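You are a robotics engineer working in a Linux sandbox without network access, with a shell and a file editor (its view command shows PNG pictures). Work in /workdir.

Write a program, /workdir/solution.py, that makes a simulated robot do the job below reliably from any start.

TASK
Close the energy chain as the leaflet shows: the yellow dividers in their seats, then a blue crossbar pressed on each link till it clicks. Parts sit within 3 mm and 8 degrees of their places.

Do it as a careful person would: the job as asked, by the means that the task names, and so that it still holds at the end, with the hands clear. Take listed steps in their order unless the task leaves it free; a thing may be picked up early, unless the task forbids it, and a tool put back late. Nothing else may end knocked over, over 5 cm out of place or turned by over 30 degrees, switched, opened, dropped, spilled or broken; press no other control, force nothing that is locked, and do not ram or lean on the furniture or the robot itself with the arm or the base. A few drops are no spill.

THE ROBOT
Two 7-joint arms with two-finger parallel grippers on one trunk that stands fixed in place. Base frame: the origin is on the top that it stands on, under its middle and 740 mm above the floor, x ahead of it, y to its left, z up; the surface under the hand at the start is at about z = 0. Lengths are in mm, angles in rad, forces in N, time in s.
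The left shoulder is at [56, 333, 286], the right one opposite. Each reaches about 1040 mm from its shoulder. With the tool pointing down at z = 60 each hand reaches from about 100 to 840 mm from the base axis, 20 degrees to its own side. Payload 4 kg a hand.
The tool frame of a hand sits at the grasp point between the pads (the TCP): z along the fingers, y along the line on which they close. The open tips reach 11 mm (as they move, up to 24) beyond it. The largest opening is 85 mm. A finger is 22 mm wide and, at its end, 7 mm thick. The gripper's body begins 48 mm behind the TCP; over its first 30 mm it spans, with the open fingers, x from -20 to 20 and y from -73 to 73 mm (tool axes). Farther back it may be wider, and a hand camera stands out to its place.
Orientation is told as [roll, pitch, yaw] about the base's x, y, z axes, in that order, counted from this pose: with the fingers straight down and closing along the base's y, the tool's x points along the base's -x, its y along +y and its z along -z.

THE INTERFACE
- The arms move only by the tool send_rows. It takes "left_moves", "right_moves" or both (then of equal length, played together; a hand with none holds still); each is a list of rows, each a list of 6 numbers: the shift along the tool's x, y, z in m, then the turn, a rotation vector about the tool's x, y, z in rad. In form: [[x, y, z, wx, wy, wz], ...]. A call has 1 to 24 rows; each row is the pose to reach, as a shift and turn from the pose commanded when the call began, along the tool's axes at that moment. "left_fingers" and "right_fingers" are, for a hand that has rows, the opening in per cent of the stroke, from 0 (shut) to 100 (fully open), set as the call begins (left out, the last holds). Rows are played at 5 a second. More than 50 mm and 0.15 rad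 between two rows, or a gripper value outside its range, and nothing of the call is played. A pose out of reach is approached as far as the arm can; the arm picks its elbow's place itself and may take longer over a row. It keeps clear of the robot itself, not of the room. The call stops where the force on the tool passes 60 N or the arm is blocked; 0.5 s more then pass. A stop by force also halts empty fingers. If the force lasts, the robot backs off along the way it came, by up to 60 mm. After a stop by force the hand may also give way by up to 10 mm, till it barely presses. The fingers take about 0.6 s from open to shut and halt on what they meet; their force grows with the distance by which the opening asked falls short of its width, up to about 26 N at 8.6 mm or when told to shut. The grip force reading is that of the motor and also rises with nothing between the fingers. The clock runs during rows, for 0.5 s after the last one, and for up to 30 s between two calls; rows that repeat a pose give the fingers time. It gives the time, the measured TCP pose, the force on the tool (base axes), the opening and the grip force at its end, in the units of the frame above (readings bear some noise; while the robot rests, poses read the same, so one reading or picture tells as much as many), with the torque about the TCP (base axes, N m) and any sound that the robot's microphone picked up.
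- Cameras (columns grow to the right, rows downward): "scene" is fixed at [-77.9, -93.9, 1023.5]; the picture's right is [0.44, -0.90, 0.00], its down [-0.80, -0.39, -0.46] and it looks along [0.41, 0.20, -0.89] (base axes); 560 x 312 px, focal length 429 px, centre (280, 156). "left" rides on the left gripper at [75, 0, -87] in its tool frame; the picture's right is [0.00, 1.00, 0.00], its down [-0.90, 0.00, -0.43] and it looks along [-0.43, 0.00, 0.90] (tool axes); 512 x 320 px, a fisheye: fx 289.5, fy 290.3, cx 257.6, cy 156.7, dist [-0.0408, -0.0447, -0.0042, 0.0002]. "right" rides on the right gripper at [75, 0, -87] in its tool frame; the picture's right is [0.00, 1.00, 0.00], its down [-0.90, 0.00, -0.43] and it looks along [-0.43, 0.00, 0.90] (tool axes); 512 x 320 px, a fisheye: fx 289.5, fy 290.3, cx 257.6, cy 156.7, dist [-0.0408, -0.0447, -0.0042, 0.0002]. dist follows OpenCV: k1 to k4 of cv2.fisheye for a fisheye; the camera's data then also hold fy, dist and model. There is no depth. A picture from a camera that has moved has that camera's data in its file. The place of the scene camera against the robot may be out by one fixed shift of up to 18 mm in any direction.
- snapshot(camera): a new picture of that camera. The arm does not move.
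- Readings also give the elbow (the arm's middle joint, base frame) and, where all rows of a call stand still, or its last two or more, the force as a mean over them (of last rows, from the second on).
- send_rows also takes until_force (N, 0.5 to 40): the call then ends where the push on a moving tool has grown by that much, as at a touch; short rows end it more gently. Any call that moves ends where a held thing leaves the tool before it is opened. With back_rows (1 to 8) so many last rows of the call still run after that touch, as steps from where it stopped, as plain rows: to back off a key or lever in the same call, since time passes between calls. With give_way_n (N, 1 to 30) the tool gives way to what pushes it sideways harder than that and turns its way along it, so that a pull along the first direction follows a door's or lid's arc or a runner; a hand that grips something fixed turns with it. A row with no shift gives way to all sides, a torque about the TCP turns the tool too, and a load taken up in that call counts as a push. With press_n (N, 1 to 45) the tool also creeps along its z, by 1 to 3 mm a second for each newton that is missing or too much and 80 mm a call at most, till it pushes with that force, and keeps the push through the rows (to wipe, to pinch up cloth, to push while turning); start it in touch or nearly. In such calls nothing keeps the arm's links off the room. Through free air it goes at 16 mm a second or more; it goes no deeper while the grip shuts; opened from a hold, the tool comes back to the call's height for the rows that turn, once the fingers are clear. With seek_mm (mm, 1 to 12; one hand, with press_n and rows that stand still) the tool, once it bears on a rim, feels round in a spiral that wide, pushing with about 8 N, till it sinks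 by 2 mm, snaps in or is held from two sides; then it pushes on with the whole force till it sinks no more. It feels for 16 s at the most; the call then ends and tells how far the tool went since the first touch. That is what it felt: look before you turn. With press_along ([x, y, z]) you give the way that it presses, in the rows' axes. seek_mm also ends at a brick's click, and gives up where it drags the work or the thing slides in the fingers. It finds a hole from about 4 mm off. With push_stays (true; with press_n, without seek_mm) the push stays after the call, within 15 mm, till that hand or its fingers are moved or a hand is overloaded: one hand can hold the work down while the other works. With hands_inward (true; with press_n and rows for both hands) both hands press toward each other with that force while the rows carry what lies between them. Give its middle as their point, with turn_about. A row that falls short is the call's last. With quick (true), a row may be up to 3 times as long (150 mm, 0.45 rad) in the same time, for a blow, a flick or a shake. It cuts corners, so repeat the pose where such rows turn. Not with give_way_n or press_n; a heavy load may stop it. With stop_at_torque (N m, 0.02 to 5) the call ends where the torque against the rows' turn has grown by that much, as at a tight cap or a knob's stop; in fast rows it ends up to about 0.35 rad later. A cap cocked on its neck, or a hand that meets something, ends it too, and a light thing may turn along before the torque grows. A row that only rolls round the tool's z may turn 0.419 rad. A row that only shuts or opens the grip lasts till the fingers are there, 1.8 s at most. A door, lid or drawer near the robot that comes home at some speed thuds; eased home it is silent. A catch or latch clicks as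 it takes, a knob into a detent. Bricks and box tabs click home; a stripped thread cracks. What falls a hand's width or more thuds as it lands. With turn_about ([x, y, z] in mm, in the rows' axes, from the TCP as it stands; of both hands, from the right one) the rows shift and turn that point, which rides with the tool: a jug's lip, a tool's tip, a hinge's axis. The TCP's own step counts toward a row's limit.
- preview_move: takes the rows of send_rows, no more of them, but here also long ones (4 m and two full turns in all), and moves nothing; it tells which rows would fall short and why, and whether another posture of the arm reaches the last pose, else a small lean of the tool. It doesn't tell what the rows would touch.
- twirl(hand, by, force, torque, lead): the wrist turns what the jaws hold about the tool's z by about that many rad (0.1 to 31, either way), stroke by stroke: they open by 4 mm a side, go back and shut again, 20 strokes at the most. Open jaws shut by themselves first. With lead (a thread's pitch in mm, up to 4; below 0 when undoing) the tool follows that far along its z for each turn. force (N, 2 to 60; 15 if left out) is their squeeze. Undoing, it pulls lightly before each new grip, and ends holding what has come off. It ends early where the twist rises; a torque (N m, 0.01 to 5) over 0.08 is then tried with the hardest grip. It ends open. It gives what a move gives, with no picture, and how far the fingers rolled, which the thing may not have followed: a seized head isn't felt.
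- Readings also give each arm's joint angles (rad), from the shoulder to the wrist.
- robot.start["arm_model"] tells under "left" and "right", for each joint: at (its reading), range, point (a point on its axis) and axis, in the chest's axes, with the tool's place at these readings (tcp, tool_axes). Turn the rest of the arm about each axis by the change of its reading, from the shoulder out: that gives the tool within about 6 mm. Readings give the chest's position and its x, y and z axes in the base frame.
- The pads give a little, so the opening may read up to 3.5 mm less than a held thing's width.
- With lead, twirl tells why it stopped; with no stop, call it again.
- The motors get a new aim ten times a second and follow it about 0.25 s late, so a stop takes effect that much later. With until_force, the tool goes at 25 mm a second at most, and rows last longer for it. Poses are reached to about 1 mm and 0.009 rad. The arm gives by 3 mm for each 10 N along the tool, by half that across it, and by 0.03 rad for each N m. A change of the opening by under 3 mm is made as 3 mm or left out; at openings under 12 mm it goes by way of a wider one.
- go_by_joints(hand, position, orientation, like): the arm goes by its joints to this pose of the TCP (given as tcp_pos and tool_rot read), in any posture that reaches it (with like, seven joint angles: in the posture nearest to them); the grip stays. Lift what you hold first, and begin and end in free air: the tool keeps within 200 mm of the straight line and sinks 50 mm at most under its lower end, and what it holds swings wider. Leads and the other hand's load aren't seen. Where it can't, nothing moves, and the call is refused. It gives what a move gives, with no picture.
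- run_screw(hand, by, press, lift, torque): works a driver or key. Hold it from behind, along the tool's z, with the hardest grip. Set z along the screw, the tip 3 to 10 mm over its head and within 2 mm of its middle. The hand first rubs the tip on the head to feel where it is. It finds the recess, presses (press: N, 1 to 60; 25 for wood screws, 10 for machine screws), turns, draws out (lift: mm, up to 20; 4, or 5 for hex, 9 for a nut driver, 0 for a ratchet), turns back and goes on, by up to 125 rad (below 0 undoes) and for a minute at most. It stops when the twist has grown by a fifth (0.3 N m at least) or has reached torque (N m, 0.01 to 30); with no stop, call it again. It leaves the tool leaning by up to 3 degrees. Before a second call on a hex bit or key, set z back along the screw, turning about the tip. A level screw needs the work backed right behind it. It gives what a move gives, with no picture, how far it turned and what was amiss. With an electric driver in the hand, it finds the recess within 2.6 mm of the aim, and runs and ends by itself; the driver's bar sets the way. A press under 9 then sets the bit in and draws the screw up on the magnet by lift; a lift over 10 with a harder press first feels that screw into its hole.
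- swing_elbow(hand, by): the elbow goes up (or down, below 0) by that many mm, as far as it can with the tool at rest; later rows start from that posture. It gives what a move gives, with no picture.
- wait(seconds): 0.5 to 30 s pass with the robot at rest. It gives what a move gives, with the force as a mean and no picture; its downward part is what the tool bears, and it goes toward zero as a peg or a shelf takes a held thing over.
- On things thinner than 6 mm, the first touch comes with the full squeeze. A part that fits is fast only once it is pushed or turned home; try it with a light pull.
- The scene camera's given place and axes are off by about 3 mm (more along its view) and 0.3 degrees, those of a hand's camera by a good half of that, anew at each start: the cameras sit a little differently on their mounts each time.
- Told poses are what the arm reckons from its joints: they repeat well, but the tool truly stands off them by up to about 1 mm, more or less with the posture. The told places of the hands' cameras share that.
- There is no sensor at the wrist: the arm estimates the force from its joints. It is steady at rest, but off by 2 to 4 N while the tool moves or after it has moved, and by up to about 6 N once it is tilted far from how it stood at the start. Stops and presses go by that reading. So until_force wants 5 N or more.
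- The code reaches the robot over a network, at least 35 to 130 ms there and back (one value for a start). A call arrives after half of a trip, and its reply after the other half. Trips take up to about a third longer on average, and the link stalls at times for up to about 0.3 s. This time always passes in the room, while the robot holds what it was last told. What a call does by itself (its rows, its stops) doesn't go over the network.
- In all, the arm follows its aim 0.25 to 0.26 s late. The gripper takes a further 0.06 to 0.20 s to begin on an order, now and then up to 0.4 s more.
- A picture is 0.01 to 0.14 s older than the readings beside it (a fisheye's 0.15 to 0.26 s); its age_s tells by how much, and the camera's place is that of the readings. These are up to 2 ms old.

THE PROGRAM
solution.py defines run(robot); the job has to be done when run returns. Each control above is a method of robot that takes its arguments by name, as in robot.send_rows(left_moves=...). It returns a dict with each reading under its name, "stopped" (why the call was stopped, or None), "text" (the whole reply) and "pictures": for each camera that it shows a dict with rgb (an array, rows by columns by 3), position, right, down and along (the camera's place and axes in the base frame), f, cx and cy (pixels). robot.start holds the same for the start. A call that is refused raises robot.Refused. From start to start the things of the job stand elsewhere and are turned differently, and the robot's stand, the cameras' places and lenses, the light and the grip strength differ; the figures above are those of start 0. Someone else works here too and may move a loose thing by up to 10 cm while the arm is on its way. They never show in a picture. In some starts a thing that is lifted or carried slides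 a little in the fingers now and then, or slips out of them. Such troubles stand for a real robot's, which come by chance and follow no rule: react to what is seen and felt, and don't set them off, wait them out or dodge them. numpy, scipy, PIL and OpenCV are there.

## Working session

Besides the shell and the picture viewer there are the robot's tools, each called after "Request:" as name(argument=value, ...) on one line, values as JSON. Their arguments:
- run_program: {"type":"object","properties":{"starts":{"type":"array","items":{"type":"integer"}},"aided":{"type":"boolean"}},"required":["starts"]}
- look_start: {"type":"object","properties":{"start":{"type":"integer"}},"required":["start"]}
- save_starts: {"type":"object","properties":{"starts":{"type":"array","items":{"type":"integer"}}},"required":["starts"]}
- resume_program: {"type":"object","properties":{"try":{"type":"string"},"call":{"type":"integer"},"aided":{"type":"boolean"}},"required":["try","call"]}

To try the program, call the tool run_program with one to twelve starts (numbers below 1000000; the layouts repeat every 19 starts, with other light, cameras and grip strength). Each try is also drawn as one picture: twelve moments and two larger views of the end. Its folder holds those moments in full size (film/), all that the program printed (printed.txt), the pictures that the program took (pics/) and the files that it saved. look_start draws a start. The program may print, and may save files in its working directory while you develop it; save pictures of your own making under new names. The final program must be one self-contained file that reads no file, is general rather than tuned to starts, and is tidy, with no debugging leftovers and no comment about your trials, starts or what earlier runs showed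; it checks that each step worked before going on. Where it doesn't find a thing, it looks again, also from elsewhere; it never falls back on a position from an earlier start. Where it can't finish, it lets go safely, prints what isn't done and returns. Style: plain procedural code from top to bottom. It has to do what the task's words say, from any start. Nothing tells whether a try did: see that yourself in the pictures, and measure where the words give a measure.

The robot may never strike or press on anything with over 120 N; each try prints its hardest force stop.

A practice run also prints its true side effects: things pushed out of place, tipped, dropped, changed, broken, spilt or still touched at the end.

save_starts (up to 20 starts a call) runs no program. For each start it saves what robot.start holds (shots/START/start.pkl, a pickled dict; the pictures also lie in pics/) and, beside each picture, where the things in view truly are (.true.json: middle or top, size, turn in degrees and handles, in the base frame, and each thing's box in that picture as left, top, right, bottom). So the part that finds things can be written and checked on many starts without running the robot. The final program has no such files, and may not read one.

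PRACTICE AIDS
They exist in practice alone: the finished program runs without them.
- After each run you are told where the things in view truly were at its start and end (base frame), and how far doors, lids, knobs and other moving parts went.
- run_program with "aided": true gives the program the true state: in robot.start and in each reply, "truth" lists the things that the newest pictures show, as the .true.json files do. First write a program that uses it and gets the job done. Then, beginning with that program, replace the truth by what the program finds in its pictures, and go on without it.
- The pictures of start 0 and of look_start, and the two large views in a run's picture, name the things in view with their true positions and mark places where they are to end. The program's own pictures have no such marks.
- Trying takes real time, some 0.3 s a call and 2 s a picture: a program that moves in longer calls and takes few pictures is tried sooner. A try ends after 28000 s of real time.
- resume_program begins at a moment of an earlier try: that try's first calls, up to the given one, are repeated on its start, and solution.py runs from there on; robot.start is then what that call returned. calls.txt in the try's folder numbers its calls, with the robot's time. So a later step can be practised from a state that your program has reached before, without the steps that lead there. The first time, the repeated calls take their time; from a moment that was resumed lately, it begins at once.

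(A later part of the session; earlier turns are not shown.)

```bash
cd /workdir && cat src/a_parts.py
```

```text
# ---------------------------------------------------------------- seeing the parts

def seat_frame(kind, number):
    return chain_frame() @ frame(SEATS[kind][number])


def middle_of(part):
    return apply(part.frame, MIDDLE[part.kind])


def in_chain(point):
    return box_distance(apply(inv(chain_frame()), point) * (1, 1, 0), PLATE) < 8


def tall_things():
    """The robot's body and the leaflets, which may stand between a camera and a part."""
    return [(np.eye(4), grown(BODY, 5))] + [(leaflet @ turn(pitch=CARD_LEAN), CARD) for leaflet in job.leaflets]


def lookalikes(kind):
    """The solids of a part's colour that belong to the chain."""
    solids = [(seat_frame(*seat), grown(SEATED[kind], 1.5)) for seat in job.seated if seat[0] == kind]
    return solids + [(chain_frame(), grown(NUTS, 1.5))] * (kind == 'divider')


def unseen(pic, points, margin=0.0):
    return (~in_picture(pic, project(pic, points), 2) | behind_hand(pic, points)
            | screened(points, pic.eye[:3, 3], tall_things() + [(chain_frame(pic.hand), grown(CHAIN, margin))]))


def unexplained(pic, kind, solids):
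    """The mask of a part's colour without what these solids account for."""
    mask = pic.masks[kind].copy()
    eye = pic.eye[:3, 3]
    mask[rows, columns] = ~screened(eye + 900 * rays(pic, np.c_[columns, rows]), eye, solids)
    return mask


def find_blobs(pic, kind, mask):
    """The patches of a mask: their pixels, and the rays through their middles and their outlines."""
    colour = pic.yellowness if kind == 'divider' else -pic.yellowness
    blobs = []
    for contour in cv2.findContours(mask, cv2.RETR_EXTERNAL, cv2.CHAIN_APPROX_NONE)[0]:
        if cv2.contourArea(contour) < 15:
            continue
        pixels = contour[:, 0].astype(float)
        inward = (np.roll(pixels, -2, 0) - np.roll(pixels, 2, 0))[:, ::-1] * [1, -1]
        inward /= norm(inward, axis=1, keepdims=True) + 1e-9
        snapped, rise = snap_to_edges(colour, pixels - 0.5 * inward, inward, 1.75)
        blobs.append(SimpleNamespace(mask=cv2.drawContours(np.zeros_like(mask), [contour], 0, 1, -1),
                                     middle=rays(pic, pixels.mean(0)), outline=rays(pic, snapped[rise > 3])))
    return blobs


def spots_of(pic, kind, solids):
    """The patches of a part's colour that could be things on the table: each with its place and size."""
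    eye, spots = pic.eye[:3, 3], []
    for blob in find_blobs(pic, kind, unexplained(pic, kind, solids)):
        distance = (MIDDLE[kind][2] - eye[2]) / min(blob.middle[2], -0.01)
        spot = eye + blob.middle * distance
        x, y, _ = apply(inv(chain_frame()), spot)
        if spot[0] > -60 and x < 370 and abs(y) < 470 and not screened(spot[None], eye, tall_things())[0]:
            spots.append((blob, spot, np.sqrt(blob.mask.sum()) * distance / pic.focal[0] / SIZE[kind]))
    return spots


def view_of(pic, blobs, point, solids, most=140):
    """The rays through the outlines of blobs at a point, and which of them something in front may have drawn."""
    eye = pic.eye[:3, 3]
    outline = np.vstack([np.zeros((0, 3))] + [blob.outline for blob in blobs])
    drawn = unseen(pic, eye + norm(point - eye) * outline, 1.0)
    drawn |= screened(eye + 900 * outline, eye, [(place, grown(boxes, 1.0)) for place, boxes in solids])
    every = 1 + len(outline) // most
    return SimpleNamespace(pic=pic, outline=outline[::every], drawn=drawn[::every])


def outline_gap(boxes, frames, view):
    """How many pixels each ray passes outside a part's outline, for each of the part's frames."""
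    half = (boxes[:, 1] - boxes[:, 0]) / 2
    back = inv(frames)
    eye = apply(back, view.pic.eye[None, :3, 3]) - boxes.mean(1)
    signs = np.array([np.roll((0, a, b), axis) for axis in range(3) for a in (-1, 1) for b in (-1, 1)])
    on_outline = (signs * eye[:, :, None] > half[:, None]).sum(-1) == 1
    normals = np.cross(signs * half[:, None] - eye[:, :, None], signs == 0)
    normals *= np.sign((normals * eye[:, :, None]).sum(-1, keepdims=True)) / norm(normals, axis=-1, keepdims=True)
    normals = np.where(on_outline[..., None], normals @ back[:, None, :3, :3], np.nan).astype(np.float32)
    gaps = (normals.reshape(-1, 3) @ view.outline.T.astype(np.float32)).reshape(*on_outline.shape, -1)
    gaps = np.fmax.reduce(gaps, 2, initial=-1).min(1) * view.pic.focal[0]
    return np.where(view.drawn, np.maximum(gaps, 0), gaps)


def overlap(boxes, frames):
    """How deep a part would stick in the table, the chain or a seated part, for each of its frames."""
    points = apply(frames, points_in(boxes, 8))
    solids = [(chain_frame(), TROUGH)] + [(seat_frame(*seat), SHAPE[seat[0]]) for seat in job.seated]
    gaps = [points[..., 2]] + [box_distance(apply(inv(place), points), solid) for place, solid in solids]
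    return np.maximum(-np.min(gaps, (0, 2)), 0)


def coverage(kind, boxes, place, pics):
    """How much of a part at a place the pictures could show, and how much of that has its colour."""
    points = apply(place, points_in(boxes))
    seen = np.concatenate([~unseen(pic, points) for pic in pics])
    coloured = np.concatenate([sample(cv2.dilate(pic.masks[kind], None), project(pic, points)) for pic in pics])
    return seen.mean(), coloured[seen].sum() / max(seen.sum(), 1)


def fit_part(kind, boxes, views, starts, pivot, spread):
    """Moves a part from each of its start frames till its outline meets the rays; gives the best fit or None.

    It moves along and about the axes of pivot, and spread tells how far it may stray in each of the six.
    """
    def gaps_of(frames):
        return np.hstack([outline_gap(boxes, frames.reshape(-1, 4, 4), view) for view in views])

    own = ~np.concatenate([view.drawn for view in views])
    if own.sum() < 10:
        return None
    free = np.flatnonzero(spread)
    stiffness = np.diag((0.5 / np.asarray(spread, float)[free]) ** 2)
    nudges = np.r_[np.zeros((1, 6)), np.diag(np.repeat([0.02, 0.001], 3))[free]]
    longest = np.repeat([10, 0.3], 3)[free]
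    starts = inv(pivot) @ starts
    poses = np.zeros((len(starts), 6))
    for scale in np.geomspace(12 if len(starts) > 1 else 6, 0.6, 14):
        gaps = gaps_of(pivot @ frame(poses[:, None] + nudges) @ starts[:, None]).reshape(len(poses), len(nudges), -1)
        slopes = (gaps[:, 1:] - gaps[:, :1]) / nudges[1:].sum(1)[:, None]
        weighted = slopes / (1 + (gaps[:, :1] / scale) ** 2)
        pull = weighted @ gaps[:, 0, :, None] + stiffness @ poses[:, free, None]
        step = np.linalg.solve(weighted @ np.swapaxes(slopes, 1, 2) + stiffness, pull)[..., 0]
        poses[:, free] -= np.clip(step, -longest, longest)
        if scale < 7:
            best = np.argsort(np.log1p((gaps[:, 0] / scale) ** 2).sum(1))[:max(int(0.6 * len(poses)), 40)]
            poses, starts = poses[best], starts[best]
    frames = pivot @ frame(poses) @ starts
    gaps = gaps_of(frames)
    errors = np.minimum(np.abs(gaps), 4)
    doubts = errors.sum(1) / own.sum() + 0.15 * overlap(boxes, frames)
    fits = []
    for index in np.argsort(doubts)[:12]:
        near = own & (gaps[index] < 6)
        seen, cover = coverage(kind, boxes, frames[index], [view.pic for view in views])
        misfit = errors[index, near].mean() if near.sum() >= 10 else 4.0
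        fits.append(SimpleNamespace(kind=kind, frame=frames[index], misfit=misfit, cover=cover, seen=seen, sure=False,
                                    doubt=doubts[index] + 2 * (1 - cover) + (1 - seen)))
    return min(fits, key=lambda fit: fit.doubt - (1 - fit.seen) / 2)


def fit_near(pic, kind, boxes, place, pivot, spread):
    """Fits a part to the outlines that lie near the place where it is expected."""
    solids = lookalikes(kind)
    view = view_of(pic, find_blobs(pic, kind, unexplained(pic, kind, solids)), apply(place, MIDDLE[kind]), solids, 999)
    near = np.abs(outline_gap(boxes, place[None], view)[0]) < 14
    view.outline, view.drawn = view.outline[near], view.drawn[near]
    return fit_part(kind, boxes, [view], place[None], pivot, spread)


def standing_parts(pic, kind):
    """The parts of a kind that one picture shows standing on the table."""
    parts, solids = [], lookalikes(kind)
    for blob, spot, size in spots_of(pic, kind, solids):
        if 0.55 < size < 1.6 and not in_chain(spot):
            foot = shift(*spot[:2], chain_frame(pic.hand)[2, 3])
            part = fit_part(kind, SHAPE[kind], [view_of(pic, [blob], spot, solids)],
                            foot @ turn(yaw=np.arange(6) * np.pi / 6), foot, (50, 50, 0, 0, 0, 3))
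            if part is not None and part.misfit < 0.9 and part.cover > 0.75:
                part.doubt += norm(spot - pic.eye[:3, 3]) / 200
                parts.append(part)
    return parts


def lying_parts(pics, kind, point):
    """The parts of a kind round a point, however they lie, from pictures taken from several sides."""
    spots = np.moveaxis(np.mgrid[-70:71:2.5, -70:71:2.5, 1:90:2.5], 0, -1) + (point[0], point[1], 0)
    pixels = [project(pic, spots) for pic in pics]
    parts, solids, open_cells = [], lookalikes(kind), np.ones(spots.shape[:3], bool)
    for _ in range(3):
        masks = [unexplained(pic, kind, solids) for pic in pics]
        cells = open_cells & (sum(sample(mask, where) for mask, where in zip(masks, pixels)) >= 2)
        for pic, where in zip(pics, pixels):
            cells[cells] = (sample(pic.masks[kind], where[cells]) > 0) | unseen(pic, spots[cells])
        lumps, _ = label(cells, np.ones((3, 3, 3)))
        sizes = np.bincount(lumps[cells], minlength=1)
        if sizes.max() < 25:
            break
        cells = lumps == sizes.argmax()
        middle = spots[cells].mean(0)
        views = [view_of(pic, [blob for blob in find_blobs(pic, kind, mask) if sample(blob.mask, where[cells]).any()],
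                         middle, solids) for pic, mask, where in zip(pics, masks, pixels)]
        turns = job.dice.uniform(-np.pi, np.pi, (700, 3)) * (1, 0.5, 1)
        starts = frame(np.c_[0.4 * middle + 0.6 * job.dice.choice(spots[cells], len(turns)), turns])
        part = fit_part(kind, SHAPE[kind], views, starts @ shift(*-MIDDLE[kind]), shift(*middle), (50, 50, 50, 3, 3, 3))
        log('lying', kind, sizes.max(), middle, part and (pose_of(part.frame), part.misfit, part.cover, part.seen))
        if part is not None and part.misfit < 0.9 + 0.5 * in_chain(middle) and part.cover > 0.8:
            part.sure = True
            parts.append(part)
            solids.append((part.frame, grown(SHAPE[kind], 2)))
        else:
            open_cells &= ~cells
    return parts
```

```bash
cd /workdir && cat src/b_move.py
```

```text
# ---------------------------------------------------------------- the room that a hand has

def azimuth(hand, point):
    """The direction of a point from an arm's base."""
    way = np.asarray(point)[..., :2] - SHOULDER[hand][:2]
    return np.arctan2(way[..., 1], way[..., 0])


def wrist_of(poses):
    return apply(frame(poses), [[0, 0, WRIST]])[..., 0, :]


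def easy_yaw(hand, pose):
    """The yaw at which the wrist's last joint stands in the middle of its range."""
    return azimuth(hand, wrist_of(pose)) + SIDE[hand] * 2.75


def pose_for(hand, hand_frame):
    return pose_of(hand_frame, easy_yaw(hand, pose_of(hand_frame)))


def raised(pose, height):
    return np.asarray(pose, float) + (0, 0, height, 0, 0, 0)


def backed(pose, distance):
    """The pose from which the fingers come down on a part: as near to upright as the pads allow."""
    closing = frame(pose)[..., :3, 1]
    way = (0, 0, 1) - closing[..., 2:] * closing
    return pose + np.concatenate([distance * way / norm(way, axis=-1, keepdims=True), 0 * way], -1)


def hand_balls(opening):
    """Balls (x, y, z, radius) that cover the hand and the wrist, for one opening or for several."""
    finger = [(x, y, -TIP, 0, 0.5) for x in (-11, 0, 11) for y in (0, 7)]       # last: its share of the opening
    finger += [(x, 3.5, 3.5 - TIP, 3.5, 0.5) for x in (-7.5, -2.5, 2.5, 7.5)]
    finger += [(x, y, z, 0, 0.5) for x in (-11, 11) for y, z in ((0, -12), (12, -15))]
    finger += [(x, 7, z, 7, 0.5) for x in (-4.5, 4.5) for z in (-12, -1)]
    finger += [(0, 16, 22, 19, 0.5), (0, 32, 45, 21, 0.25), (0, 52, 70, 21, 0), (-60, 30, 157, 27, 0)]
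    middle = [(42, 0, 100, 24, 0), (-82, 0, 98, 23, 0), (0, 0, 270, 46, 0), (0, 0, WRIST, 50, 0)]
    middle += [(0, 0, z, 40, 0) for z in (84, 125, 170, 220)]
    balls = np.vstack([finger, np.multiply(finger, (1, -1, 1, 1, -1)), middle])
    return balls[:, :4] + np.multiply.outer(opening, balls[:, 4:] * (0, 1, 0, 0))


def room(hand, poses, balls):
    """How far the hand stays, at each pose, from the robot's body, the leaflets and the ends of its reach."""
    frames = frame(poses)
    points = apply(frames, balls[..., :3])
    other = HANDS[1 - HANDS.index(hand)]
    gaps = [rod_distance(points, (0, 0, -50), (0, 0, 20), 48), rod_distance(points, (-10, 0, 100), (-200, 0, 800), 24),
            rod_distance(points, SHOULDER[other], wrist_of(PARKED[other]) + (0, 0, 300), 50),
            box_distance(points, BRACKET)]
    for shoulder in SHOULDER.values():
        gaps += [rod_distance(points, shoulder * (1, 1, 0), shoulder, 48), norm(points - shoulder, axis=-1) - 68]
    for leaflet in job.leaflets:
        behind = apply(inv(leaflet), points)
        card = box_distance(apply(turn(pitch=-CARD_LEAN), behind), CARD)
        gaps.append(np.maximum(card, np.maximum(behind[..., 0] - 200, behind[..., 2] - 268)))
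    way = wrist_of(poses) - SHOULDER[hand]
    reach, heading = norm(way, axis=1), np.arctan2(way[:, 1], way[:, 0])
    dip = np.arccos(np.clip((reach ** 2 + FOREARM ** 2 - UPPER_ARM ** 2) / (2 * reach * FOREARM), -1, 1))
    forearm = turn(0, dip - np.arcsin(way[:, 2] / reach), heading)[:, :3, 0]
    bend = np.arccos(np.clip(-(forearm * frames[:, :3, 2]).sum(1), -1, 1))
    spin = np.abs(poses[:, 5] - easy_yaw(hand, poses))
    return np.min([(np.min(gaps, 0) - balls[..., 3]).min(1) - 8, reach - 248, 722 - reach,
                   100 * (2.0 - bend), 60 * (2.9 - spin)], 0)


def clutter(poses, balls, but=None):
    """How far the hand stays, at each pose, from the table and what is on it. Loose parts may be brushed."""
    points = apply(frame(poses), balls[..., :3])
    radii = np.broadcast_to(balls[..., 3], points.shape[:2])
    gaps = points[..., 2] - radii
    low = gaps < 120
    solids = [(chain_frame(), CHAIN, 0)] + [(seat_frame(*seat), SHAPE[seat[0]], 0) for seat in job.seated]
    solids += [(part.frame, SHAPE[part.kind], 2) for part in job.parts if part is not but]
    for place, boxes, give in solids:
        near = low.copy()
        local = apply(inv(place), points[low])
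        close = box_distance(local, [[boxes[:, 0].min(0), boxes[:, 1].max(0)]]) < radii[low] + 30
        near[low] = close
        gaps[near] = np.minimum(gaps[near], box_distance(local[close], boxes) - radii[near] + give)
    return gaps.min(1)


# ---------------------------------------------------------------- moving the hands

def hand_pose(hand):
    """The measured pose; its yaw counts whole turns as the wrist's last joint does."""
    pose = np.r_[job.now[hand + '_tcp_pos'], job.now[hand + '_tool_rot']].astype(float)
    by_joint = easy_yaw(hand, pose) - SIDE[hand] * job.now[hand + '_joint angles'][6]
    pose[5] = by_joint + wrap(pose[5] - by_joint)
    return pose


def rows_for(hand, poses):
    steps = inv(frame(hand_pose(hand)) @ TOOL_AXES) @ frame(poses) @ TOOL_AXES
    turns = Rotation.from_matrix(steps[:, :3, :3]).as_rotvec()
    for last, this in zip(turns, turns[1:]):
        if norm(this - last) > np.pi:
            this *= 1 - 2 * np.pi / norm(this)
    return np.c_[steps[:, :3, 3] / 1000, turns].tolist()


def send(hand, rows, opening=None, **options):
    """Plays rows and counts the clicks heard; tells whether they ran to their end."""
    if opening is not None:
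        options[hand + '_fingers'] = float(np.clip(100 * opening / WIDE, 0, 100))
    try:
        job.now = job.robot.send_rows(**{hand + '_moves': rows}, **options)
    except job.robot.Refused:
        return False
    job.clicks += 'snap' in job.now['text']
    return not job.now['stopped']


def set_fingers(hand, opening):
    send(hand, [[0.0] * 6] * 3, opening)


def push(hand, force, rows=None, **options):
    """Presses straight down with that force, on the spot or along rows."""
    down = -(frame(hand_pose(hand)) @ TOOL_AXES)[2, :3]
    send(hand, rows or [[0.0] * 6] * 6, press_n=force, press_along=down.tolist(), **options)


def follow(hand, poses, opening=None, **options):
    """Plays a path in calls of twenty rows; tells whether it ran to its end."""
    for first in range(0, len(poses), 20):
        rows = rows_for(hand, poses[first:first + 20])
        if not send(hand, rows + rows[-1:] * (first + 20 >= len(poses)), opening, **options):
            return False
    return True


def line(start, end, step=30.0):
    count = int(max(norm(end[:3] - start[:3]) / step, np.abs(end[3:] - start[3:]).sum() / 0.12)) + 1
    return np.linspace(start, end, count + 1)[1:]


def move(hand, pose, step=30.0, opening=None, **options):
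    """Goes straight to a pose nearby."""
    start = hand_pose(hand)
    return follow(hand, line(start, np.r_[pose[:5], start[5] + wrap(pose[5] - start[5])], step), opening, **options)


def arc(hand, start, end):
    """A path on which the wrist swings round the arm's base, so that it stays within its reach."""
    ends = wrist_of(np.array([start, end]))
    share = np.linspace(0, 1, 200)
    angle = np.interp(share, (0, 1), azimuth(hand, ends))
    radius = np.interp(share, (0, 1), norm(ends[:, :2] - SHOULDER[hand][:2], axis=1))
    poses = start + share[:, None] * (end - start)
    poses[:, :2] += SHOULDER[hand][:2] + radius[:, None] * np.c_[np.cos(angle), np.sin(angle)] - wrist_of(poses)[:, :2]
    steps = np.diff(poses, axis=0)
    length = np.cumsum(np.maximum(norm(steps[:, :3], axis=1) / 40, np.abs(steps[:, 3:]).sum(1) / 0.13))
    if length[-1] < 0.02:
        return poses[-1:]
    stops = np.linspace(0, length[-1], int(length[-1]) + 2)[1:]
    return np.column_stack([np.interp(stops, np.r_[0, length], column) for column in poses.T])


def routes(hand, start, end, opening, lowest):
    """Paths that go up from start, across and down to end, the best first.

    Short and roomy ones are best, and with a load those that keep it beside the open chain.
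    """
    balls = np.r_[hand_balls(opening), job.load]

    def least_room(poses):
        return min(room(hand, poses, balls).min(), clutter(poses, balls).min(), 15)

    enough = min(least_room(np.array([start, end])) - 4, 3)
    chain, paths = chain_frame(), []
    for height in (lowest, 170, 250, 330):
        up, over = (raised(pose, max(height - pose[2], 0)) for pose in (start, end))
        halfway = (up + over) / 2
        vias = [np.r_[x, halfway[1:]] for x in chain[0, 3] + np.array([0, 120])]
        vias += [np.r_[x, over[1:]] for x in chain[0, 3] + np.array([-110, 110])]
        vias += [np.r_[over[:3], up[3:]], np.r_[up[:3], over[3:]]]
        ways = [[arc(hand, up, over)], [line(up, over, 40)]]
        for across in ways + [[arc(hand, up, via), arc(hand, via, over)] for via in vias]:
            path = np.vstack([line(start, up)[:None if up[2] > start[2] + 0.5 else 0], *across,
                              line(over, end)[:None if over[2] > end[2] + 0.5 else 0]])
            least = least_room(path)
            over_chain = np.sum((np.abs(apply(inv(chain), path[:, :3])[:, :2]) < (70, 210)).all(1))
            if least >= enough:
                paths.append((len(path) - 3 * least + 2 * over_chain * bool(len(job.load)), path))
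    return [path for _, path in sorted(paths, key=lambda entry: entry[0])]


def reachable(hand, path):
    picks = np.unique(np.linspace(0, len(path) - 1, 24).round().astype(int))
    try:
        return 'fall short' not in job.robot.preview_move(**{hand + '_moves': rows_for(hand, path[picks])})['text']
    except job.robot.Refused:
        return False


def travel(hand, pose, opening=None, lowest=110.0, then=()):
    """Takes a hand to a pose above the table, if the robot can go there and on along the paths in then."""
    widest = max(opening or 0, job.now[hand + '_gripper_width'])
    paths = routes(hand, hand_pose(hand), np.asarray(pose, float), widest, lowest)
    for path in paths[:2] + paths[2::5][:2]:
        if reachable(hand, np.vstack([path, *then])):
            return follow(hand, path, opening) and norm(hand_pose(hand)[:3] - pose[:3]) < 10
    return False


def park(hand):
    """Takes a hand out of the way, by its joints if it has no other way."""
    if norm(hand_pose(hand)[:3] - PARKED[hand][:3]) > 20 and not travel(hand, PARKED[hand], lowest=170):
        move(hand, raised(hand_pose(hand), max(250 - hand_pose(hand)[2], 0)), until_force=20)
        try:
            job.now = job.robot.go_by_joints(hand=hand, position=PARKED[hand][:3], orientation=PARKED[hand][3:],
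                                             like=job.robot.start[hand + '_joint angles'])
        except job.robot.Refused:
            print(f'The {hand} hand finds no way aside.')
```

```bash
cd /workdir && sed -n 1,330p src/c_job.py
```

```text
# ---------------------------------------------------------------- knowing the table

def view_pose(point, height, yaw, lean=0.44):
    """The pose in which the camera stands at a height over a point; the usual lean makes it look down."""
    pose = np.array([0, 0, 0, 0, lean, yaw], float)
    pose[:3] = np.array([point[0], point[1], height]) - apply(frame(pose), CAMERA)
    return pose


def survey():
    """Pictures of the whole table from above."""
    pics = []
    for hand, other, stations in (('left', 'right', (380, 550, 720)), ('right', 'left', (-230, -70, 90, 250))):
        park(other)
        for y in stations:
            if travel(hand, view_pose((320, y), 400, SIDE[hand] * np.pi / 2), WIDE, lowest=280):
                pics.append(take_picture(hand))
    return pics


def use(hand):
    """Gives the table to one hand. The first time, it looks at the chain from three sides to set its camera by."""
    park(HANDS[1 - HANDS.index(hand)])
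    job.hand = hand
    if hand in job.calibrated:
        return
    job.calibrated.add(hand)
    pics = []
    for turned, height in ((1.5, 180), (0, 220), (-1.5, 180)):
        for y in (0, 70, -70, 140, -140):
            point = apply(chain_frame(), (0, y, 0))
            pose = view_pose(point, height, easy_yaw(hand, np.r_[point, 0, 0, 0]) + turned, 0.3)
            if room(hand, pose[None], hand_balls(WIDE))[0] > 10 and travel(hand, pose, WIDE, lowest=90):
                pics.append(take_picture(hand))
                break
    for _ in range(2):
        job.doubt[hand] = FIRST_DOUBT
        for pic in pics:
            fit_chain(pic)
    log('calibrated', hand, job.beliefs[hand], [getattr(pic, 'agreement', 0) for pic in pics])


def view_costs(hand, point, distance):
    """Poses from which a hand's camera could look at a point, and what speaks against each."""
    poses = np.array([(0, 0, more + distance, 0, lean, yaw) for more in (0, 70, 160)
                      for lean in (-0.6, -0.3, 0, 0.4, 0.7) for yaw in np.arange(12) * np.pi / 6])
    frames = shift(*point) @ frame(poses * (0, 0, 0, 1, 1, 1)) @ frame(poses * (0, 0, 1, 0, 0, 0))
    costs, poses = (poses[:, 2] - distance) / 100, pose_for(hand, frames)
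    eyes = apply(frames, CAMERA[None])[:, 0]
    for height in (5, 15, 30):
        costs += screened(eyes, point + (0, 0, height - MIDDLE['divider'][2]), tall_things() + [(chain_frame(), CHAIN)])
    costs[(room(hand, poses, hand_balls(WIDE)) < 8) | (clutter(poses, hand_balls(WIDE)) < 15)] = np.inf
    return poses, costs + 0.5 * np.abs(poses[:, 4]), (eyes - point) / norm(eyes - point, axis=1, keepdims=True)


def look_at(point, distance, count=3):
    """Pictures of a point from sides that lie well apart."""
    pics, sides = [], []
    options = {hand: view_costs(hand, point, distance) for hand in HANDS}
    for hand in sorted(HANDS, key=lambda hand: np.sort(options[hand][1])[:25].mean() - 0.3 * (hand == job.hand)):
        poses, costs, ways = options[hand]
        for _ in range(count + 4):
            apart = np.min([np.full(len(ways), 0.75)] + [norm(ways - side, axis=1) for side in sides], 0)
            best = np.argmin(costs - 4 * apart + 0.1 * np.abs(poses[:, 5] - hand_pose(hand)[5]))
            if len(pics) == count or np.isinf(costs[best]):
                break
            use(hand)
            costs[best] = np.inf
            if travel(hand, poses[best], WIDE):
                pics.append(take_picture(hand))
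                sides.append(ways[best])
        if len(pics) >= min(count, 2):
            break
    return pics


def parts_near(kind, point, radius):
    return [part for part in job.parts if part.kind == kind and norm((middle_of(part) - point)[:2]) < radius]


def forget(parts):
    job.parts = [old for old in job.parts if not any(old is part for part in parts)]


def note_parts(pic):
    """Lists the parts that stand in a picture; of two views of a part the better one stays."""
    finds = [part for kind in SHAPE for part in standing_parts(pic, kind)]
    for part in finds:
        same = parts_near(part.kind, middle_of(part), 19)
        forget(same)
        job.parts.append(min(same + [part], key=lambda find: find.doubt - 10 * find.sure))
    return finds


def examine(kind, point):
    """Looks at a spot from several sides, and lists anew the parts there, loose or seated."""
    job.disturbed |= in_chain(point)
    pics = look_at(point, 80)
    forget(parts_near(kind, point, 30))
    for part in lying_parts(pics, kind, point) if len(pics) > 1 else []:
        forget(parts_near(kind, middle_of(part), 15))
        for number in range(6):
            errors = inv(both_ways(seat_frame(kind, number))) @ part.frame
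            if (np.abs(pose_of(errors)) < (2.5, 2.5, 2.5, 0.2, 0.2, 0.2)).all(1).any():
                job.seated.add((kind, number))
                break
        else:
            job.parts.append(part)


def known(kind):
    return sum(part.kind == kind for part in job.parts) + sum(seat[0] == kind for seat in job.seated)


def search(kind, point=None):
    """Looks for a part that isn't on the list: round a point first, then all over the table."""
    wanted = known(kind) + 1
    grid = [(x, y, 11) for x in (-170, 0, 150) for y in (-320, -110, 110, 300)] + [(300, -300, 11), (300, 300, 11)]
    stations = list(apply(chain_frame(), grid))
    if point is not None:
        point = np.r_[point[:2], 11]
        stations = [point] + sorted(stations, key=lambda station: norm(station - point))
    examined = []
    for station in stations:
        solids = lookalikes(kind) + [(part.frame, grown(SHAPE[kind], 7)) for part in job.parts if part.kind == kind]
        spots = [spot for pic in look_at(station, 200) for _, spot, size in spots_of(pic, kind, solids)
                 if 0.25 < size < 2 and norm(spot - station) < 220]
        log('search', kind, station, np.array(spots))
        for spot in sorted(spots, key=lambda spot: norm(spot - station)):
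            if all(norm(spot - old) > 35 for old in examined):
                examined.append(spot)
                examine(kind, spot)
                if known(kind) >= wanted:
                    return True
    return False


def find_again(kind, point):
    """Finds a part that was last known at a point, and is off the list."""
    wanted = known(kind) + 1
    examine(kind, point)
    if known(kind) < wanted and known(kind) < 6:
        search(kind, point)


def sits(pic, kind, number):
    """Whether a picture shows a part in its seat."""
    chain = fit_chain(pic)
    place = seat_frame(kind, number) if chain is None else chain @ frame(SEATS[kind][number])
    job.seated.discard((kind, number))
    part = fit_near(pic, kind, SEATED[kind], place, place, (3, 3, 0, 0, 0, 0))
    log('sits', kind, part and (pose_of(inv(place) @ part.frame)[:2], part.misfit, part.cover, part.seen))
    return part is not None and part.misfit < 1.3 and part.cover > 0.8 and norm((part.frame - place)[:3, 3]) < 2.5


# ---------------------------------------------------------------- choosing grips

def make_grips(tips, thickness, costs, seats):
    """Grips for frames of the fingertips in the part's frame: each both ways round, opened wide and narrowly."""
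    grips = np.zeros((len(tips), 2, 2), [('frame', float, (4, 4)), ('thickness', float), ('opening', float),
                                         ('cost', float), ('seats', bool)])
    grips['frame'] = both_ways(tips[:, None] @ shift(z=TIP))[:, :, None]
    grips['thickness'] = np.reshape(thickness, (-1, 1, 1))
    grips['opening'] = grips['thickness'] + (15, NARROW)
    grips['cost'] = np.reshape(costs, (-1, 1, 1)) + (0, 10)
    grips['seats'] = seats
    return grips.ravel()


def seat_grips(kind):
    """The grips with which a part fits into its seat."""
    tips = frame([(0, 0, GRIP_Z[kind] + 6 * abs(np.sin(lean)), 0, lean, 0) for lean in LEANS])
    return make_grips(tips, THICKNESS[kind], 0, True)


def edge_points(kind):
    """Points close together along the edges of a part."""
    corners = np.array(list(itertools.product((0, 1), repeat=3)))
    edges = [(low + a * (high - low), low + b * (high - low)) for low, high in SHAPE[kind]
             for a, b in itertools.combinations(corners, 2) if np.sum(a != b) == 1]
    return np.vstack([np.linspace(a, b, int(40 * norm(b - a) / SIZE[kind]) + 2) for a, b in edges])


def pinch(part, tips):
    """Grips near these frames of the fingertips: each set round the part and drawn back till the hand is clear.

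    A grip costs more the more it is askew, the less deep the pads bite and the more the part would spin in it.
    """
    x, y, z = np.moveaxis(apply(inv(tips), edge_points(part.kind)).astype(np.float32), 2, 0)
    sides, back = np.array([-y, y]), np.zeros((len(tips), 1), np.float32)
    for _ in range(6):
        bite = np.minimum(11 - np.abs(x), z - back)
        outer = np.where(bite > -1, sides, -99).max(2)
        centred = tips @ frame(np.c_[0 * back, (outer[1] - outer[0]) / 2, back, np.zeros((len(tips), 3))])
        poses, width = pose_of(part.frame @ centred @ shift(z=TIP)), outer.sum(0)
        crowd = np.min([clutter(poses, hand_balls(width + more), part) for more in (-2, NARROW)], 0)
        back += 1.5 * np.maximum(1.2 - crowd, 0)[:, None]
    costs = 15 + 40 * np.arccos(np.minimum(np.abs(tips[:, :3, 1]).max(1), 1))
    for depth, weight in ((1, 150), (2.5, 50), (4.5, 20)):
        slopes = (outer - np.where(bite > depth, sides, -99).max(2)) / (depth + 1)
        costs += weight * (np.minimum(slopes, 1) ** 2).sum(0)
    touching = (bite > -1) & (sides > outer[..., None] - 0.7)
    for along in (x, z):
        apart = np.where(touching, along, 99).min(2).max(0) - np.where(touching, along, -99).max(2).min(0)
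        costs += 60 * np.clip(apart / width, 0, 1) ** 2
    good = (bite.max(1) > 2) & (width < 50) & (crowd > 0)
    return make_grips(centred[good], width[good], costs[good], False)


def odd_grips(part, count=2400):
    """Grips for a part as it lies, drawn at random: square to its faces, and in the chain any other way too."""
    cramped = in_chain(middle_of(part))
    closing = job.dice.choice(turn((0, 0, np.pi / 2), 0, (0, np.pi / 2, 0)), count)
    up = (part.frame @ closing)[:, 2]
    tips = closing @ turn(pitch=np.arctan2(up[:, 0], up[:, 2]) + job.dice.uniform(-1.2, 1.2, count))
    if cramped:
        tips[::2] = inv(part.frame) @ turn(*job.dice.normal(0, (0.15, 0.4, 9), (count // 2, 3)).T)
    tips[:, :3, 3] = job.dice.choice(edge_points(part.kind), count)
    grips = pinch(part, tips @ frame(job.dice.uniform((-13, 0, -14, 0, 0, 0), (13, 0, -4, 0, 0, 0), (count, 6))))
    for _ in range(3 if cramped and len(grips) else 0):
        best = grips[np.argsort(grips['cost'] + slant_costs(part.frame @ grips['frame'], grips['opening']))[:150]]
        changes = job.dice.normal((0, 0, -1.5, 0, 0, 0), (1.5, 0, 1, 0.07, 0.12, 0.12), (count // 3, 6))
        grips = np.r_[grips, pinch(part, job.dice.choice(best['frame'], len(changes)) @ shift(z=-TIP) @ frame(changes))]
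    return grips


def slant_costs(frames, openings):
    """What speaks against hand frames wherever on the table they are: how they lean, and how low they come."""
    tilt, roll = np.arccos(np.clip(frames[:, 2, 2], -1, 1)), np.abs(frames[:, 2, 1])
    costs = 20 * tilt + 40 * np.maximum(tilt - 0.6, 0) + 40 * roll + 3 * (frames[:, 2, 0] > 0.05)
    costs[(tilt > 1.3) | (roll > 0.6)] = np.inf
    left = np.flatnonzero(np.isfinite(costs))
    balls = hand_balls(openings[left])
    lowest = (apply(frames[left], balls[..., :3])[..., 2] - balls[..., 3]).min(1, initial=99)
    costs[left] += np.where(lowest < 1, np.inf, 3 * np.maximum(4 - lowest, 0))
    return costs


def stance_costs(hand, frames, openings, least=0.0):
    """What speaks against each of these hand frames for taking a part or setting it down."""
    openings = np.broadcast_to(openings, len(frames))
    costs = slant_costs(frames, openings)
    left = np.flatnonzero(np.isfinite(costs))
    if not len(left):
        return costs
    poses, balls = pose_for(hand, frames[left]), hand_balls(openings[left])
    space = np.minimum(room(hand, poses, balls), room(hand, backed(poses, HOVER), balls))
    crowd = np.min([clutter(backed(poses, distance), balls) for distance in (0, 12, 28)], 0)
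    costs[left] += (np.maximum(15 - space, 0) + 4 * np.maximum(4 - crowd, 0)
                    + 2 * np.abs(poses[:, 5] - easy_yaw(hand, poses)))
    barred = (space < 0) | (crowd < least)
    for other, pose in job.out_of_reach:
        barred |= (other == hand) & (np.abs(poses - pose) < (8, 8, 8, 0.1, 0.1, 0.2)).all(1)
    costs[left[barred]] = np.inf
    return costs


def taking_costs(kind, places, grips):
    """The cost of taking a part, by hand, place and grip. The camera has to see it from above first."""
    costs = np.array([stance_costs(hand, (places[:, None] @ grips['frame']).reshape(-1, 4, 4),
                                   np.tile(grips['opening'], len(places))) for hand in HANDS])
    eyes = apply(places[:, None] @ grips['frame'], CAMERA[None])[:, :, 0] + (0, 0, HOVER)
    blind = [screened(row, apply(place, MIDDLE[kind]), tall_things()) for row, place in zip(eyes, places)]
    return costs.reshape(2, len(places), -1) + grips['cost'] + 40 * np.array(blind)


def seating_costs(kind, number, grips):
    """The cost of setting a part into its seat, by hand and grip."""
    frames = (both_ways(seat_frame(kind, number))[:, None] @ grips['frame']).reshape(-1, 4, 4)
    opening = THICKNESS[kind] + LET_GO[True]
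    return np.array([stance_costs(hand, frames, opening).reshape(2, -1).min(0) for hand in HANDS])


def choose_part(kind, numbers):
    """The part for the first of these seats, chosen so that the rest can reach their seats too."""
    parts = [part for part in job.parts if part.kind == kind]
    grips = seat_grips(kind)
    taking = taking_costs(kind, np.array([part.frame for part in parts]), grips)
    seating = np.array([seating_costs(kind, number, grips) for number in numbers])
    costs = np.minimum((seating[:, :, None] + taking).min((1, 3)), np.minimum(taking.min((0, 2)), 300) + 150)
    for index, part in enumerate(parts):
        y = abs(apply(inv(chain_frame()), middle_of(part))[1])
        costs[:, index] += (20 * max(y - 345, 0) + 100 * part.misfit) * (not part.sure)
        costs[0, index] += norm(middle_of(part) - hand_pose(job.hand)[:3]) / 200 - 5000
    return parts[linear_sum_assignment(costs)[1][0]]


def table_places(part, number):
    """Free places beside the chain, by way of resting, and the cost of going on from each to a seat."""
    kind = part.kind
    spots = [shift(x, y) for x in (-165, -115, 115, 165) for y in range(-280, 211, 70)]
    spots = [spot for spot in chain_frame() @ spots
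             if all(box_distance(apply(inv(other.frame), spot[:3, 3]), SHAPE[other.kind]) > SIZE[kind] + 15
                    for other in job.parts)]
    spots = (np.reshape(spots, (-1, 1, 4, 4)) @ turn(yaw=np.arange(8) * np.pi / 4)).reshape(-1, 4, 4)
    grips = seat_grips(kind)[::2]
    onward = (taking_costs(kind, spots, grips) + seating_costs(kind, number, grips)[:, None]).min((0, 2))
    far = norm((spots - part.frame)[:, :2, 3], axis=1) / 30 + norm((spots - seat_frame(kind, number))[:, :2, 3], axis=1) / 30
    as_it_is = shift(*-middle_of(part)[:2], 1 - apply(part.frame, edge_points(kind))[:, 2].min()) @ part.frame
    rests = [(as_it_is, 2.5)] + [(lying, steps) for height, roll, pitch, steps in RESTS[kind]
                                 for lying in both_ways(frame([0, 0, height, roll, pitch, 0]))[:1 + bool(steps)]]
    weight = 0.15 if in_chain(middle_of(part)) else 1
    return [(spots @ lying, far + weight * (150 * steps + (np.minimum(onward, 150) if steps < 1 else 100)))
            for lying, steps in rests]


def choose_grip(part, number):
    """The hand and the grip that take a part to its seat, or else to a better place on the table."""
    kind, grips = part.kind, seat_grips(part.kind)
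    costs = taking_costs(kind, part.frame[None], grips)[:, 0] + seating_costs(kind, number, grips)
    if in_chain(middle_of(part)):
        costs[:], grips['seats'] = np.inf, False
    if costs.min() > 150:
        grips = np.r_[grips, odd_grips(part)]
        taking = taking_costs(kind, part.frame[None], grips)[:, 0]
        costs = np.pad(costs, ((0, 0), (0, len(grips) - costs.shape[1])), constant_values=np.inf)
        for places, onward in table_places(part, number):
            openings = grips['thickness'] + LET_GO[False]
            hopes = taking + slant_costs(places[0] @ grips['frame'], openings)
            for row, hand in enumerate(HANDS):
                for index in np.argsort(hopes[row])[:24:4]:
                    if np.isfinite(hopes[row, index]):
                        setting = stance_costs(hand, places @ grips['frame'][index], openings[index])
                        costs[row, index] = min(costs[row, index], 60 + taking[row, index] + (setting + onward).min())
    costs[HANDS.index(job.hand)] -= 10
    row, index = np.unravel_index(costs.argmin(), costs.shape)
    log('grip', kind, pose_of(part.frame), HANDS[row], pose_of(part.frame @ grips['frame'][index])[2:], np.arccos(min(1, np.abs(grips['frame'][index][:3, 1]).max())), grips[index][['thickness', 'opening', 'cost']], costs.min())
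    return (HANDS[row], grips[index]) if np.isfinite(costs.min()) else (None, None)
```

```bash
cd /workdir && sed -n 331,600p src/c_job.py; cat src/d_run.py src/dbg.py src/t_cycle.py
```

```text
# ---------------------------------------------------------------- handling the parts

def holding(grip):
    width = job.now[job.hand + '_gripper_width']
    return width > 1.2 and (abs(width - grip['thickness']) < 3 or not grip['seats'])


def go_over(pose, opening=None):
    """Brings the hand above a pose to which it can then go down; notes the pose if it can't."""
    hand, over = job.hand, backed(pose, HOVER)
    if norm(over[:2] - hand_pose(hand)[:2]) < 15 and np.abs(over - hand_pose(hand))[3:].sum() < 0.3:
        return move(hand, over, opening=opening)
    if travel(hand, over, opening, then=[line(over, pose)]):
        return True
    job.out_of_reach.append((hand, pose))
    return False


def look_again(part):
    """Puts a part's place right by a view from where the hand stands. Tells whether it is still there."""
    kind, middle, pic = part.kind, middle_of(part), take_picture(job.hand)
    forget([part])
    if part.sure:
        seen, cover = coverage(kind, SHAPE[kind], part.frame, [pic])
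        find = fit_near(pic, kind, SHAPE[kind], part.frame, shift(*middle), (1, 1, 0, 0, 0, 0.02))
        finds = [find] if find is not None and find.misfit < 0.7 and find.cover > 0.8 else []
        finds += [part] if seen < 0.5 or cover > 0.75 else []
    else:
        finds = [find for find in note_parts(pic) if find.kind == kind and norm(middle_of(find) - middle) < 19]
    log('close look', kind, part.sure, [(pose_of(f.frame) - pose_of(part.frame), f.misfit, f.cover, f.seen) for f in finds])
    if finds:
        forget(parts_near(kind, middle_of(finds[0]), 12))
        part.frame = min(both_ways(finds[0].frame), key=lambda place: angle_between(place, part.frame))
        part.misfit, part.doubt = finds[0].misfit, finds[0].doubt
        job.parts.append(part)
    return bool(finds)


def take(part, grip):
    """Looks at a part from close by, grips it and lifts it. Gives its frame in the hand, or None."""
    hand, kind = job.hand, part.kind
    pose = pose_for(hand, part.frame @ grip['frame'])
    for _ in range(3):
        if not go_over(pose, grip['opening']):
            return None
        if not look_again(part):
            find_again(kind, middle_of(part))
            return None
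        aimed, pose = pose, pose_for(hand, part.frame @ grip['frame'])
        if np.isinf(stance_costs(hand, frame(pose[None]), grip['opening'], -1)[0]):
            job.out_of_reach.append((hand, aimed))
            return None
        if norm(pose[:2] - aimed[:2]) < 6 and abs(wrap(pose[5] - aimed[5])) < 0.25:
            break
    move(hand, backed(pose, 25))
    move(hand, pose, 8, until_force=8)
    miss = pose_of(inv(frame(hand_pose(hand))) @ frame(pose))
    forget([part])
    if norm(miss[:3]) < 3:
        set_fingers(hand, 0)
        log('closed', job.now[hand + '_gripper_width'], miss[:3])
        if holding(grip) and (not in_chain(pose[:3]) or move(hand, backed(pose, 20), 5, until_force=15)):
            move(hand, backed(pose, HOVER), 15)
            if holding(grip):
                return frame(miss * (1, 0, 1, 0, 1, 0)) @ inv(grip['frame'])
    log('MISSED', miss[:3], job.now[hand + '_gripper_width'], hand_pose(hand)[2] - pose[2])
    job.out_of_reach.append((hand, pose))
    set_fingers(hand, grip['opening'])
    move(hand, backed(pose, HOVER))
    find_again(kind, middle_of(part))
    return None


def see_in_hand(pic, kind, held):
    """A part's frame in the hand, put right for how it has slid between the pads."""
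    tips = pic.hand_frame @ shift(z=-TIP)
    part = fit_near(pic, kind, SHAPE[kind], pic.hand_frame @ held, tips, (1, 0.3, 1, 0, 0.02, 0))
    log('in hand', kind, part and (pose_of(inv(tips) @ part.frame @ inv(held) @ shift(z=-TIP)), part.misfit, part.cover, part.seen))
    return held if part is None or part.misfit > 0.6 or part.cover < 0.8 else inv(pic.hand_frame) @ part.frame


def set_down(kind, grip, held, place, into_seat):
    """Carries a held part over a place, looks, and lowers it by touch. Tells whether it stands there."""
    hand, on_chain = job.hand, inv(chain_frame()) @ place
    first = pose = pose_for(hand, place @ inv(held))
    if not go_over(pose):
        return False
    for attempt in range(3):
        move(hand, backed(pose, GAP), 15)
        if not holding(grip):
            return False
        pic = take_picture(hand)
        chain = fit_chain(pic) if into_seat else None
        held[:] = see_in_hand(pic, kind, held)
        pose = pose_for(hand, (chain_frame() if chain is None else chain) @ on_chain @ inv(held))
        if np.isinf(stance_costs(hand, frame(pose[None]), grip['thickness'], -1.5)[0]):
            break
        move(hand, backed(pose, GAP - 4), 15)
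        move(hand, backed(pose, -3), 3, until_force=8)
        log('short', hand_pose(hand)[2] - pose[2], hand_pose(hand)[:2] - pose[:2])
        if into_seat and hand_pose(hand)[2] - pose[2] > 2 and holding(grip):
            push(hand, 14, seek_mm=3 + attempt)
            log('SEEK short', hand_pose(hand)[2] - pose[2], hand_pose(hand)[:2] - pose[:2])
        if hand_pose(hand)[2] - pose[2] < 3.5 or not into_seat:
            return holding(grip)
    job.out_of_reach += [(hand, first), (hand, pose)]
    move(hand, backed(first, HOVER), 15)
    return False


def carry(part, grip, held, number):
    """Sets a held part into its seat, or else on the table. Gives the place, and whether it is the seat."""
    kind = part.kind
    points = apply(held, points_in(SHAPE[kind], 12))
    job.load = np.c_[points, np.ones(len(points))]
    for into_seat in (True, False)[not grip['seats']:]:
        options = [(both_ways(seat_frame(kind, number)), np.zeros(2))] if into_seat else table_places(part, number)
        places, onward = (np.concatenate(column) for column in zip(*options))
        for _ in range(2 if into_seat else 10):
            costs = stance_costs(job.hand, places @ inv(held), grip['thickness'] + LET_GO[into_seat]) + onward
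            if np.isinf(costs.min()) or not holding(grip):
                break
            log('place', into_seat, pose_of(places[costs.argmin()]), costs.min())
            if set_down(kind, grip, held, places[costs.argmin()], into_seat):
                return places[costs.argmin()], into_seat
        if not holding(grip):
            return None, False
    back = pose_for(job.hand, part.frame @ inv(held))
    travel(job.hand, backed(back, HOVER))
    move(job.hand, raised(hand_pose(job.hand), back[2] - hand_pose(job.hand)[2]), 6, until_force=8)
    return None, False


def bring(part, hand, grip, number):
    """Moves a part on toward its seat, and sees where it has come to rest."""
    kind = part.kind
    use(hand)
    held = take(part, grip)
    if held is None:
        return
    place, in_seat = carry(part, grip, held, number)
    job.load = np.zeros((0, 4))
    pose, width = hand_pose(hand), job.now[hand + '_gripper_width']
    log('LOST' if not holding(grip) else 'release', kind, pose, width)
    set_fingers(hand, width + (NARROW if place is None else LET_GO[in_seat]))
    move(hand, backed(pose, max(min(HOVER, 130 - pose[2]), 0)), 15)
    if in_seat and sits(take_picture(hand), kind, number):
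        job.seated.add((kind, number))
    elif place is not None:
        find_again(kind, apply(place, MIDDLE[kind]))
    else:
        search(kind, apply(frame(pose), (0, 0, -TIP)))


def poise(spots):
    """Brings the shut fingertips just over one of these frames. Gives the pose in which they touch it, or None."""
    frames = np.array([spot @ turn(pitch=lean) @ shift(11 * np.sign(-lean), 0, TIP) for spot in spots for lean in LEANS])
    for _ in range(6):
        costs = np.array([stance_costs(hand, shift(z=4) @ frames, 0) + 100 * (hand != job.hand) for hand in HANDS])
        costs += [10 * angle_between(option, frame(hand_pose(job.hand))) for option in frames]
        row, index = np.unravel_index(costs.argmin(), costs.shape)
        if np.isinf(costs.min()):
            break
        use(HANDS[row])
        pose = pose_for(job.hand, frames[index])
        if go_over(raised(pose, 4), 0):
            move(job.hand, raised(pose, 8))
            return pose
    return None


def drag(part):
    """Draws a part that can't be gripped a little way along under the fingertips. Tells whether they reached it."""
    points = apply(part.frame, edge_points(part.kind))
    top = points[points[:, 2] > points[:, 2].max() - 1.5].mean(0)
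    pose = poise(shift(*top) @ turn(yaw=pose_of(chain_frame())[5] + np.arange(8) * np.pi / 4))
    if pose is None:
        return False
    ways = apply(turn(yaw=pose_of(chain_frame())[5] + np.arange(8) * np.pi / 4), [[22, 0, 0]])[:, 0]
    shifts = frame(np.c_[ways, 0 * ways])
    costs = (np.minimum(stance_costs(job.hand, shifts @ frame(raised(pose, 4)), 0), 500)
             + 3 * overlap(SHAPE[part.kind], shifts @ part.frame) + job.dice.uniform(0, 15, len(ways)))
    log('drag', pose, ways[costs.argmin()], costs.min())
    push(job.hand, 5)
    start = hand_pose(job.hand)
    push(job.hand, 5, rows_for(job.hand, line(start, start + np.r_[ways[costs.argmin()], 0, 0, 0], 2)))
    move(job.hand, raised(hand_pose(job.hand), HOVER))
    forget([part])
    find_again(part.kind, middle_of(part))
    return True


def advance(part, number):
    """Takes a part one step nearer to a seat. Tells whether a hand could get at it."""
    hand, grip = choose_grip(part, number)
    if hand is None or grip['cost'] > job.dice.uniform(100, 400):
        if drag(part):
            return True
    if hand is not None:
        bring(part, hand, grip, number)
    return hand is not None


def press_home(number):
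    """Presses on a seated crossbar with the shut fingertips till it clicks, or finds it again if it isn't down."""
    seat = seat_frame('crossbar', number)
    for x, force in PRESSES:
        pose = poise(both_ways(seat @ shift(x, 0, SHAPE['crossbar'][..., 2].max())))
        if pose is None:
            continue
        push(job.hand, force)
        proud = hand_pose(job.hand)[2] - pose[2]
        log('pressed', proud, job.clicks)
        move(job.hand, raised(pose, HOVER))
        if abs(proud) > 2.5 and not job.clicks:
            job.seated.discard(('crossbar', number))
            find_again('crossbar', apply(seat, MIDDLE['crossbar']))
            return
        if job.clicks:
            break
    job.pressed[number], job.clicks = job.clicks > 0, 0


def check_dividers():
    """Looks at the dividers that no crossbar covers yet, and finds again each that isn't in its seat."""
    job.disturbed = False
    for link in (0, 2, 4):
        if ('crossbar', link) not in job.seated:
            pics = look_at(apply(chain_frame(), (0, LINKS[link], RIM_Z)), 90, 2)
            for number in (link, link + 1):
                if all([sits(pic, 'divider', number) for pic in pics]):
                    job.seated.add(('divider', number))
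                else:
                    find_again('divider', apply(seat_frame('divider', number), MIDDLE['divider']))
    job.disturbed = False


def open_seats(kind):
    return [number for number in range(6) if (kind, number) not in job.seated]


def next_step():
    """Does what is due next. Tells whether there is reason to go on."""
    strays = [part for part in job.parts if in_chain(middle_of(part))]
    unpressed = [number for number in range(6) if ('crossbar', number) in job.seated and number not in job.pressed]
    kind = 'divider' if open_seats('divider') else 'crossbar'
    if strays and advance(strays[0], (open_seats(strays[0].kind) + [0])[0]):
        return True
    if kind == 'crossbar' and job.disturbed:
        check_dividers()
    elif kind == 'crossbar' and unpressed:
        press_home(unpressed[0])
    elif not open_seats(kind):
        return False
    elif any(part.kind == kind for part in job.parts):
        part = choose_part(kind, open_seats(kind))
        if not advance(part, open_seats(kind)[0]):
            forget([part])
    else:
        return search(kind)
    return True


def run(robot):
    job.robot, job.now, job.hand, job.clicks = robot, robot.start, 'right', 0
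    job.leaflets, job.parts, job.out_of_reach = [], [], []
    job.pressed, job.disturbed = {}, True
    job.seated, job.calibrated, job.load = set(), set(), np.zeros((0, 4))
    job.dice = np.random.default_rng(0)
    believe((320, 0, 0, 0))

    pics = survey()
    if not find_chain(pics):
        print('Not done: the chain was not found.')
        return
    job.leaflets = find_leaflets(pics)
    for pic in pics:
        pic.eye = eye_of(pic)
        note_parts(pic)
    log('chain', job.beliefs, [pose_of(l)[[0, 1, 5]] for l in job.leaflets])
    log(*['\n%s %s m%.2f c%.2f' % (p.kind, pose_of(p.frame)[[0, 1, 5]], p.misfit, p.cover) for p in job.parts])

    for _ in range(90):
        if not next_step():
            break
    move(job.hand, raised(hand_pose(job.hand), 80))
    print('open', open_seats('divider'), open_seats('crossbar'), job.pressed)


# ---- development wrapper
import pickle as _pickle, time as _time
import warnings; warnings.simplefilter("ignore")
np.set_printoptions(suppress=True, precision=2, linewidth=200, legacy='1.25')
_log = open('log.txt', 'w', buffering=1)
def _short(x):
    if isinstance(x, (float, np.floating)): return round(float(x), 2)
    if isinstance(x, (list, tuple)): return [_short(y) for y in x]
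    return x
def log(*a):
    print(*[str(_short(x)).replace('array', '') for x in a], file=_log)
_shots = []
_prepare = prepare
def prepare(shot, hand, hand_frame, opening):
    _pickle.dump(((shot, hand, hand_frame, opening), {k: v for k, v in vars(job).items() if k not in ('robot', 'now', 'grips')}), open('shot%03d.pkl' % len(_shots), 'wb'))
    log('   [shot %d]' % len(_shots), hand, 'call', _Spy.calls, 'cpu', _time.process_time())
    _shots.append(0)
    return _prepare(shot, hand, hand_frame, opening)
class _Spy:
    calls = 0
    def __init__(self, robot):
        self._r, self.start, self.Refused = robot, robot.start, robot.Refused
    def __getattr__(self, name):
        def call(**k):
            r = getattr(self._r, name)(**k)
            _Spy.calls += 1
            h = 'left' if 'left_moves' in k or k.get('hand') == 'left' else 'right'
            if name == 'preview_move':
                if 'fall short' in r['text']:
                    log('   preview', h, r['text'][:400])
            elif name != 'snapshot':
                t = r['text']
                snd = [l.split('; the commanded')[0].replace('the force on the tool changed by as much as was asked','touch') for l in t.split('\n') if not l.startswith(('left', 'right', 'chest', 't:'))]
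                log('   #%d %s %s t=%.1f n=%d' % (_Spy.calls, name[:4], h[0], r['t'], len(k.get(h + '_moves', []))), {a[-7:]: b if not isinstance(b, float) else round(b) for a, b in k.items() if 'moves' not in a and 'along' not in a} or '',
                    np.array(r[h + '_tcp_pos']), np.round(r[h + '_tool_rot'], 3).tolist(), 'F', np.array(r[h + '_wrist_force']), 'w', r[h + '_gripper_width'], r[h + '_grip_force'], 'STOP' if r['stopped'] else '', snd or '')
            return r
        return call
_run = run
def run(robot):
    _run(_Spy(robot))


# ---- practice harness: drops one kind of part into the chain again and again
import os as _os
CYCLES, KIND, SEAT_FIRST, STAND = 10, 'divider', 2, False
_next_step = next_step
_state = SimpleNamespace(n=0, rng=None, steps=0)
_set_down = set_down
def set_down(kind, grip, held, place, into_seat):
    rng = _state.rng = _state.rng or np.random.default_rng(int(abs(job.beliefs['right'][0]) * 1e6) % 100000)
    if kind == KIND and 6 - len(open_seats(kind)) >= SEAT_FIRST and (into_seat or not STAND and not _state.stray):
        for _ in range(20):
            spot = apply(chain_frame(), (rng.uniform(-30, 30), rng.uniform(-160, 160), rng.uniform(100, 120)))
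            pose = pose_for(job.hand, frame([*spot, rng.uniform(-.1, .1), rng.uniform(-.3, .3), rng.uniform(-3.14, 3.14)]))
            if travel(job.hand, pose):
                a = rng.uniform(0, 6.28)
                _state.n += 1
                log('DROP', _state.n, kind, apply(inv(chain_frame()), spot))
                follow(job.hand, line(pose, pose + (20 * np.cos(a), 20 * np.sin(a), 0, 0, 0, 0), 8), grip['thickness'] + 25)
                set_fingers(job.hand, 0)
                return False
    return _set_down(kind, grip, held, place, into_seat)
_advance = advance
def advance(part, number):
    _state.stray = in_chain(middle_of(part))
    if _state.n >= CYCLES and not _state.stray:
        raise SystemExit
    return _advance(part, number)
_run2 = run
def run(robot):
    try:
        _run2(robot)
    except SystemExit:
        pass
```

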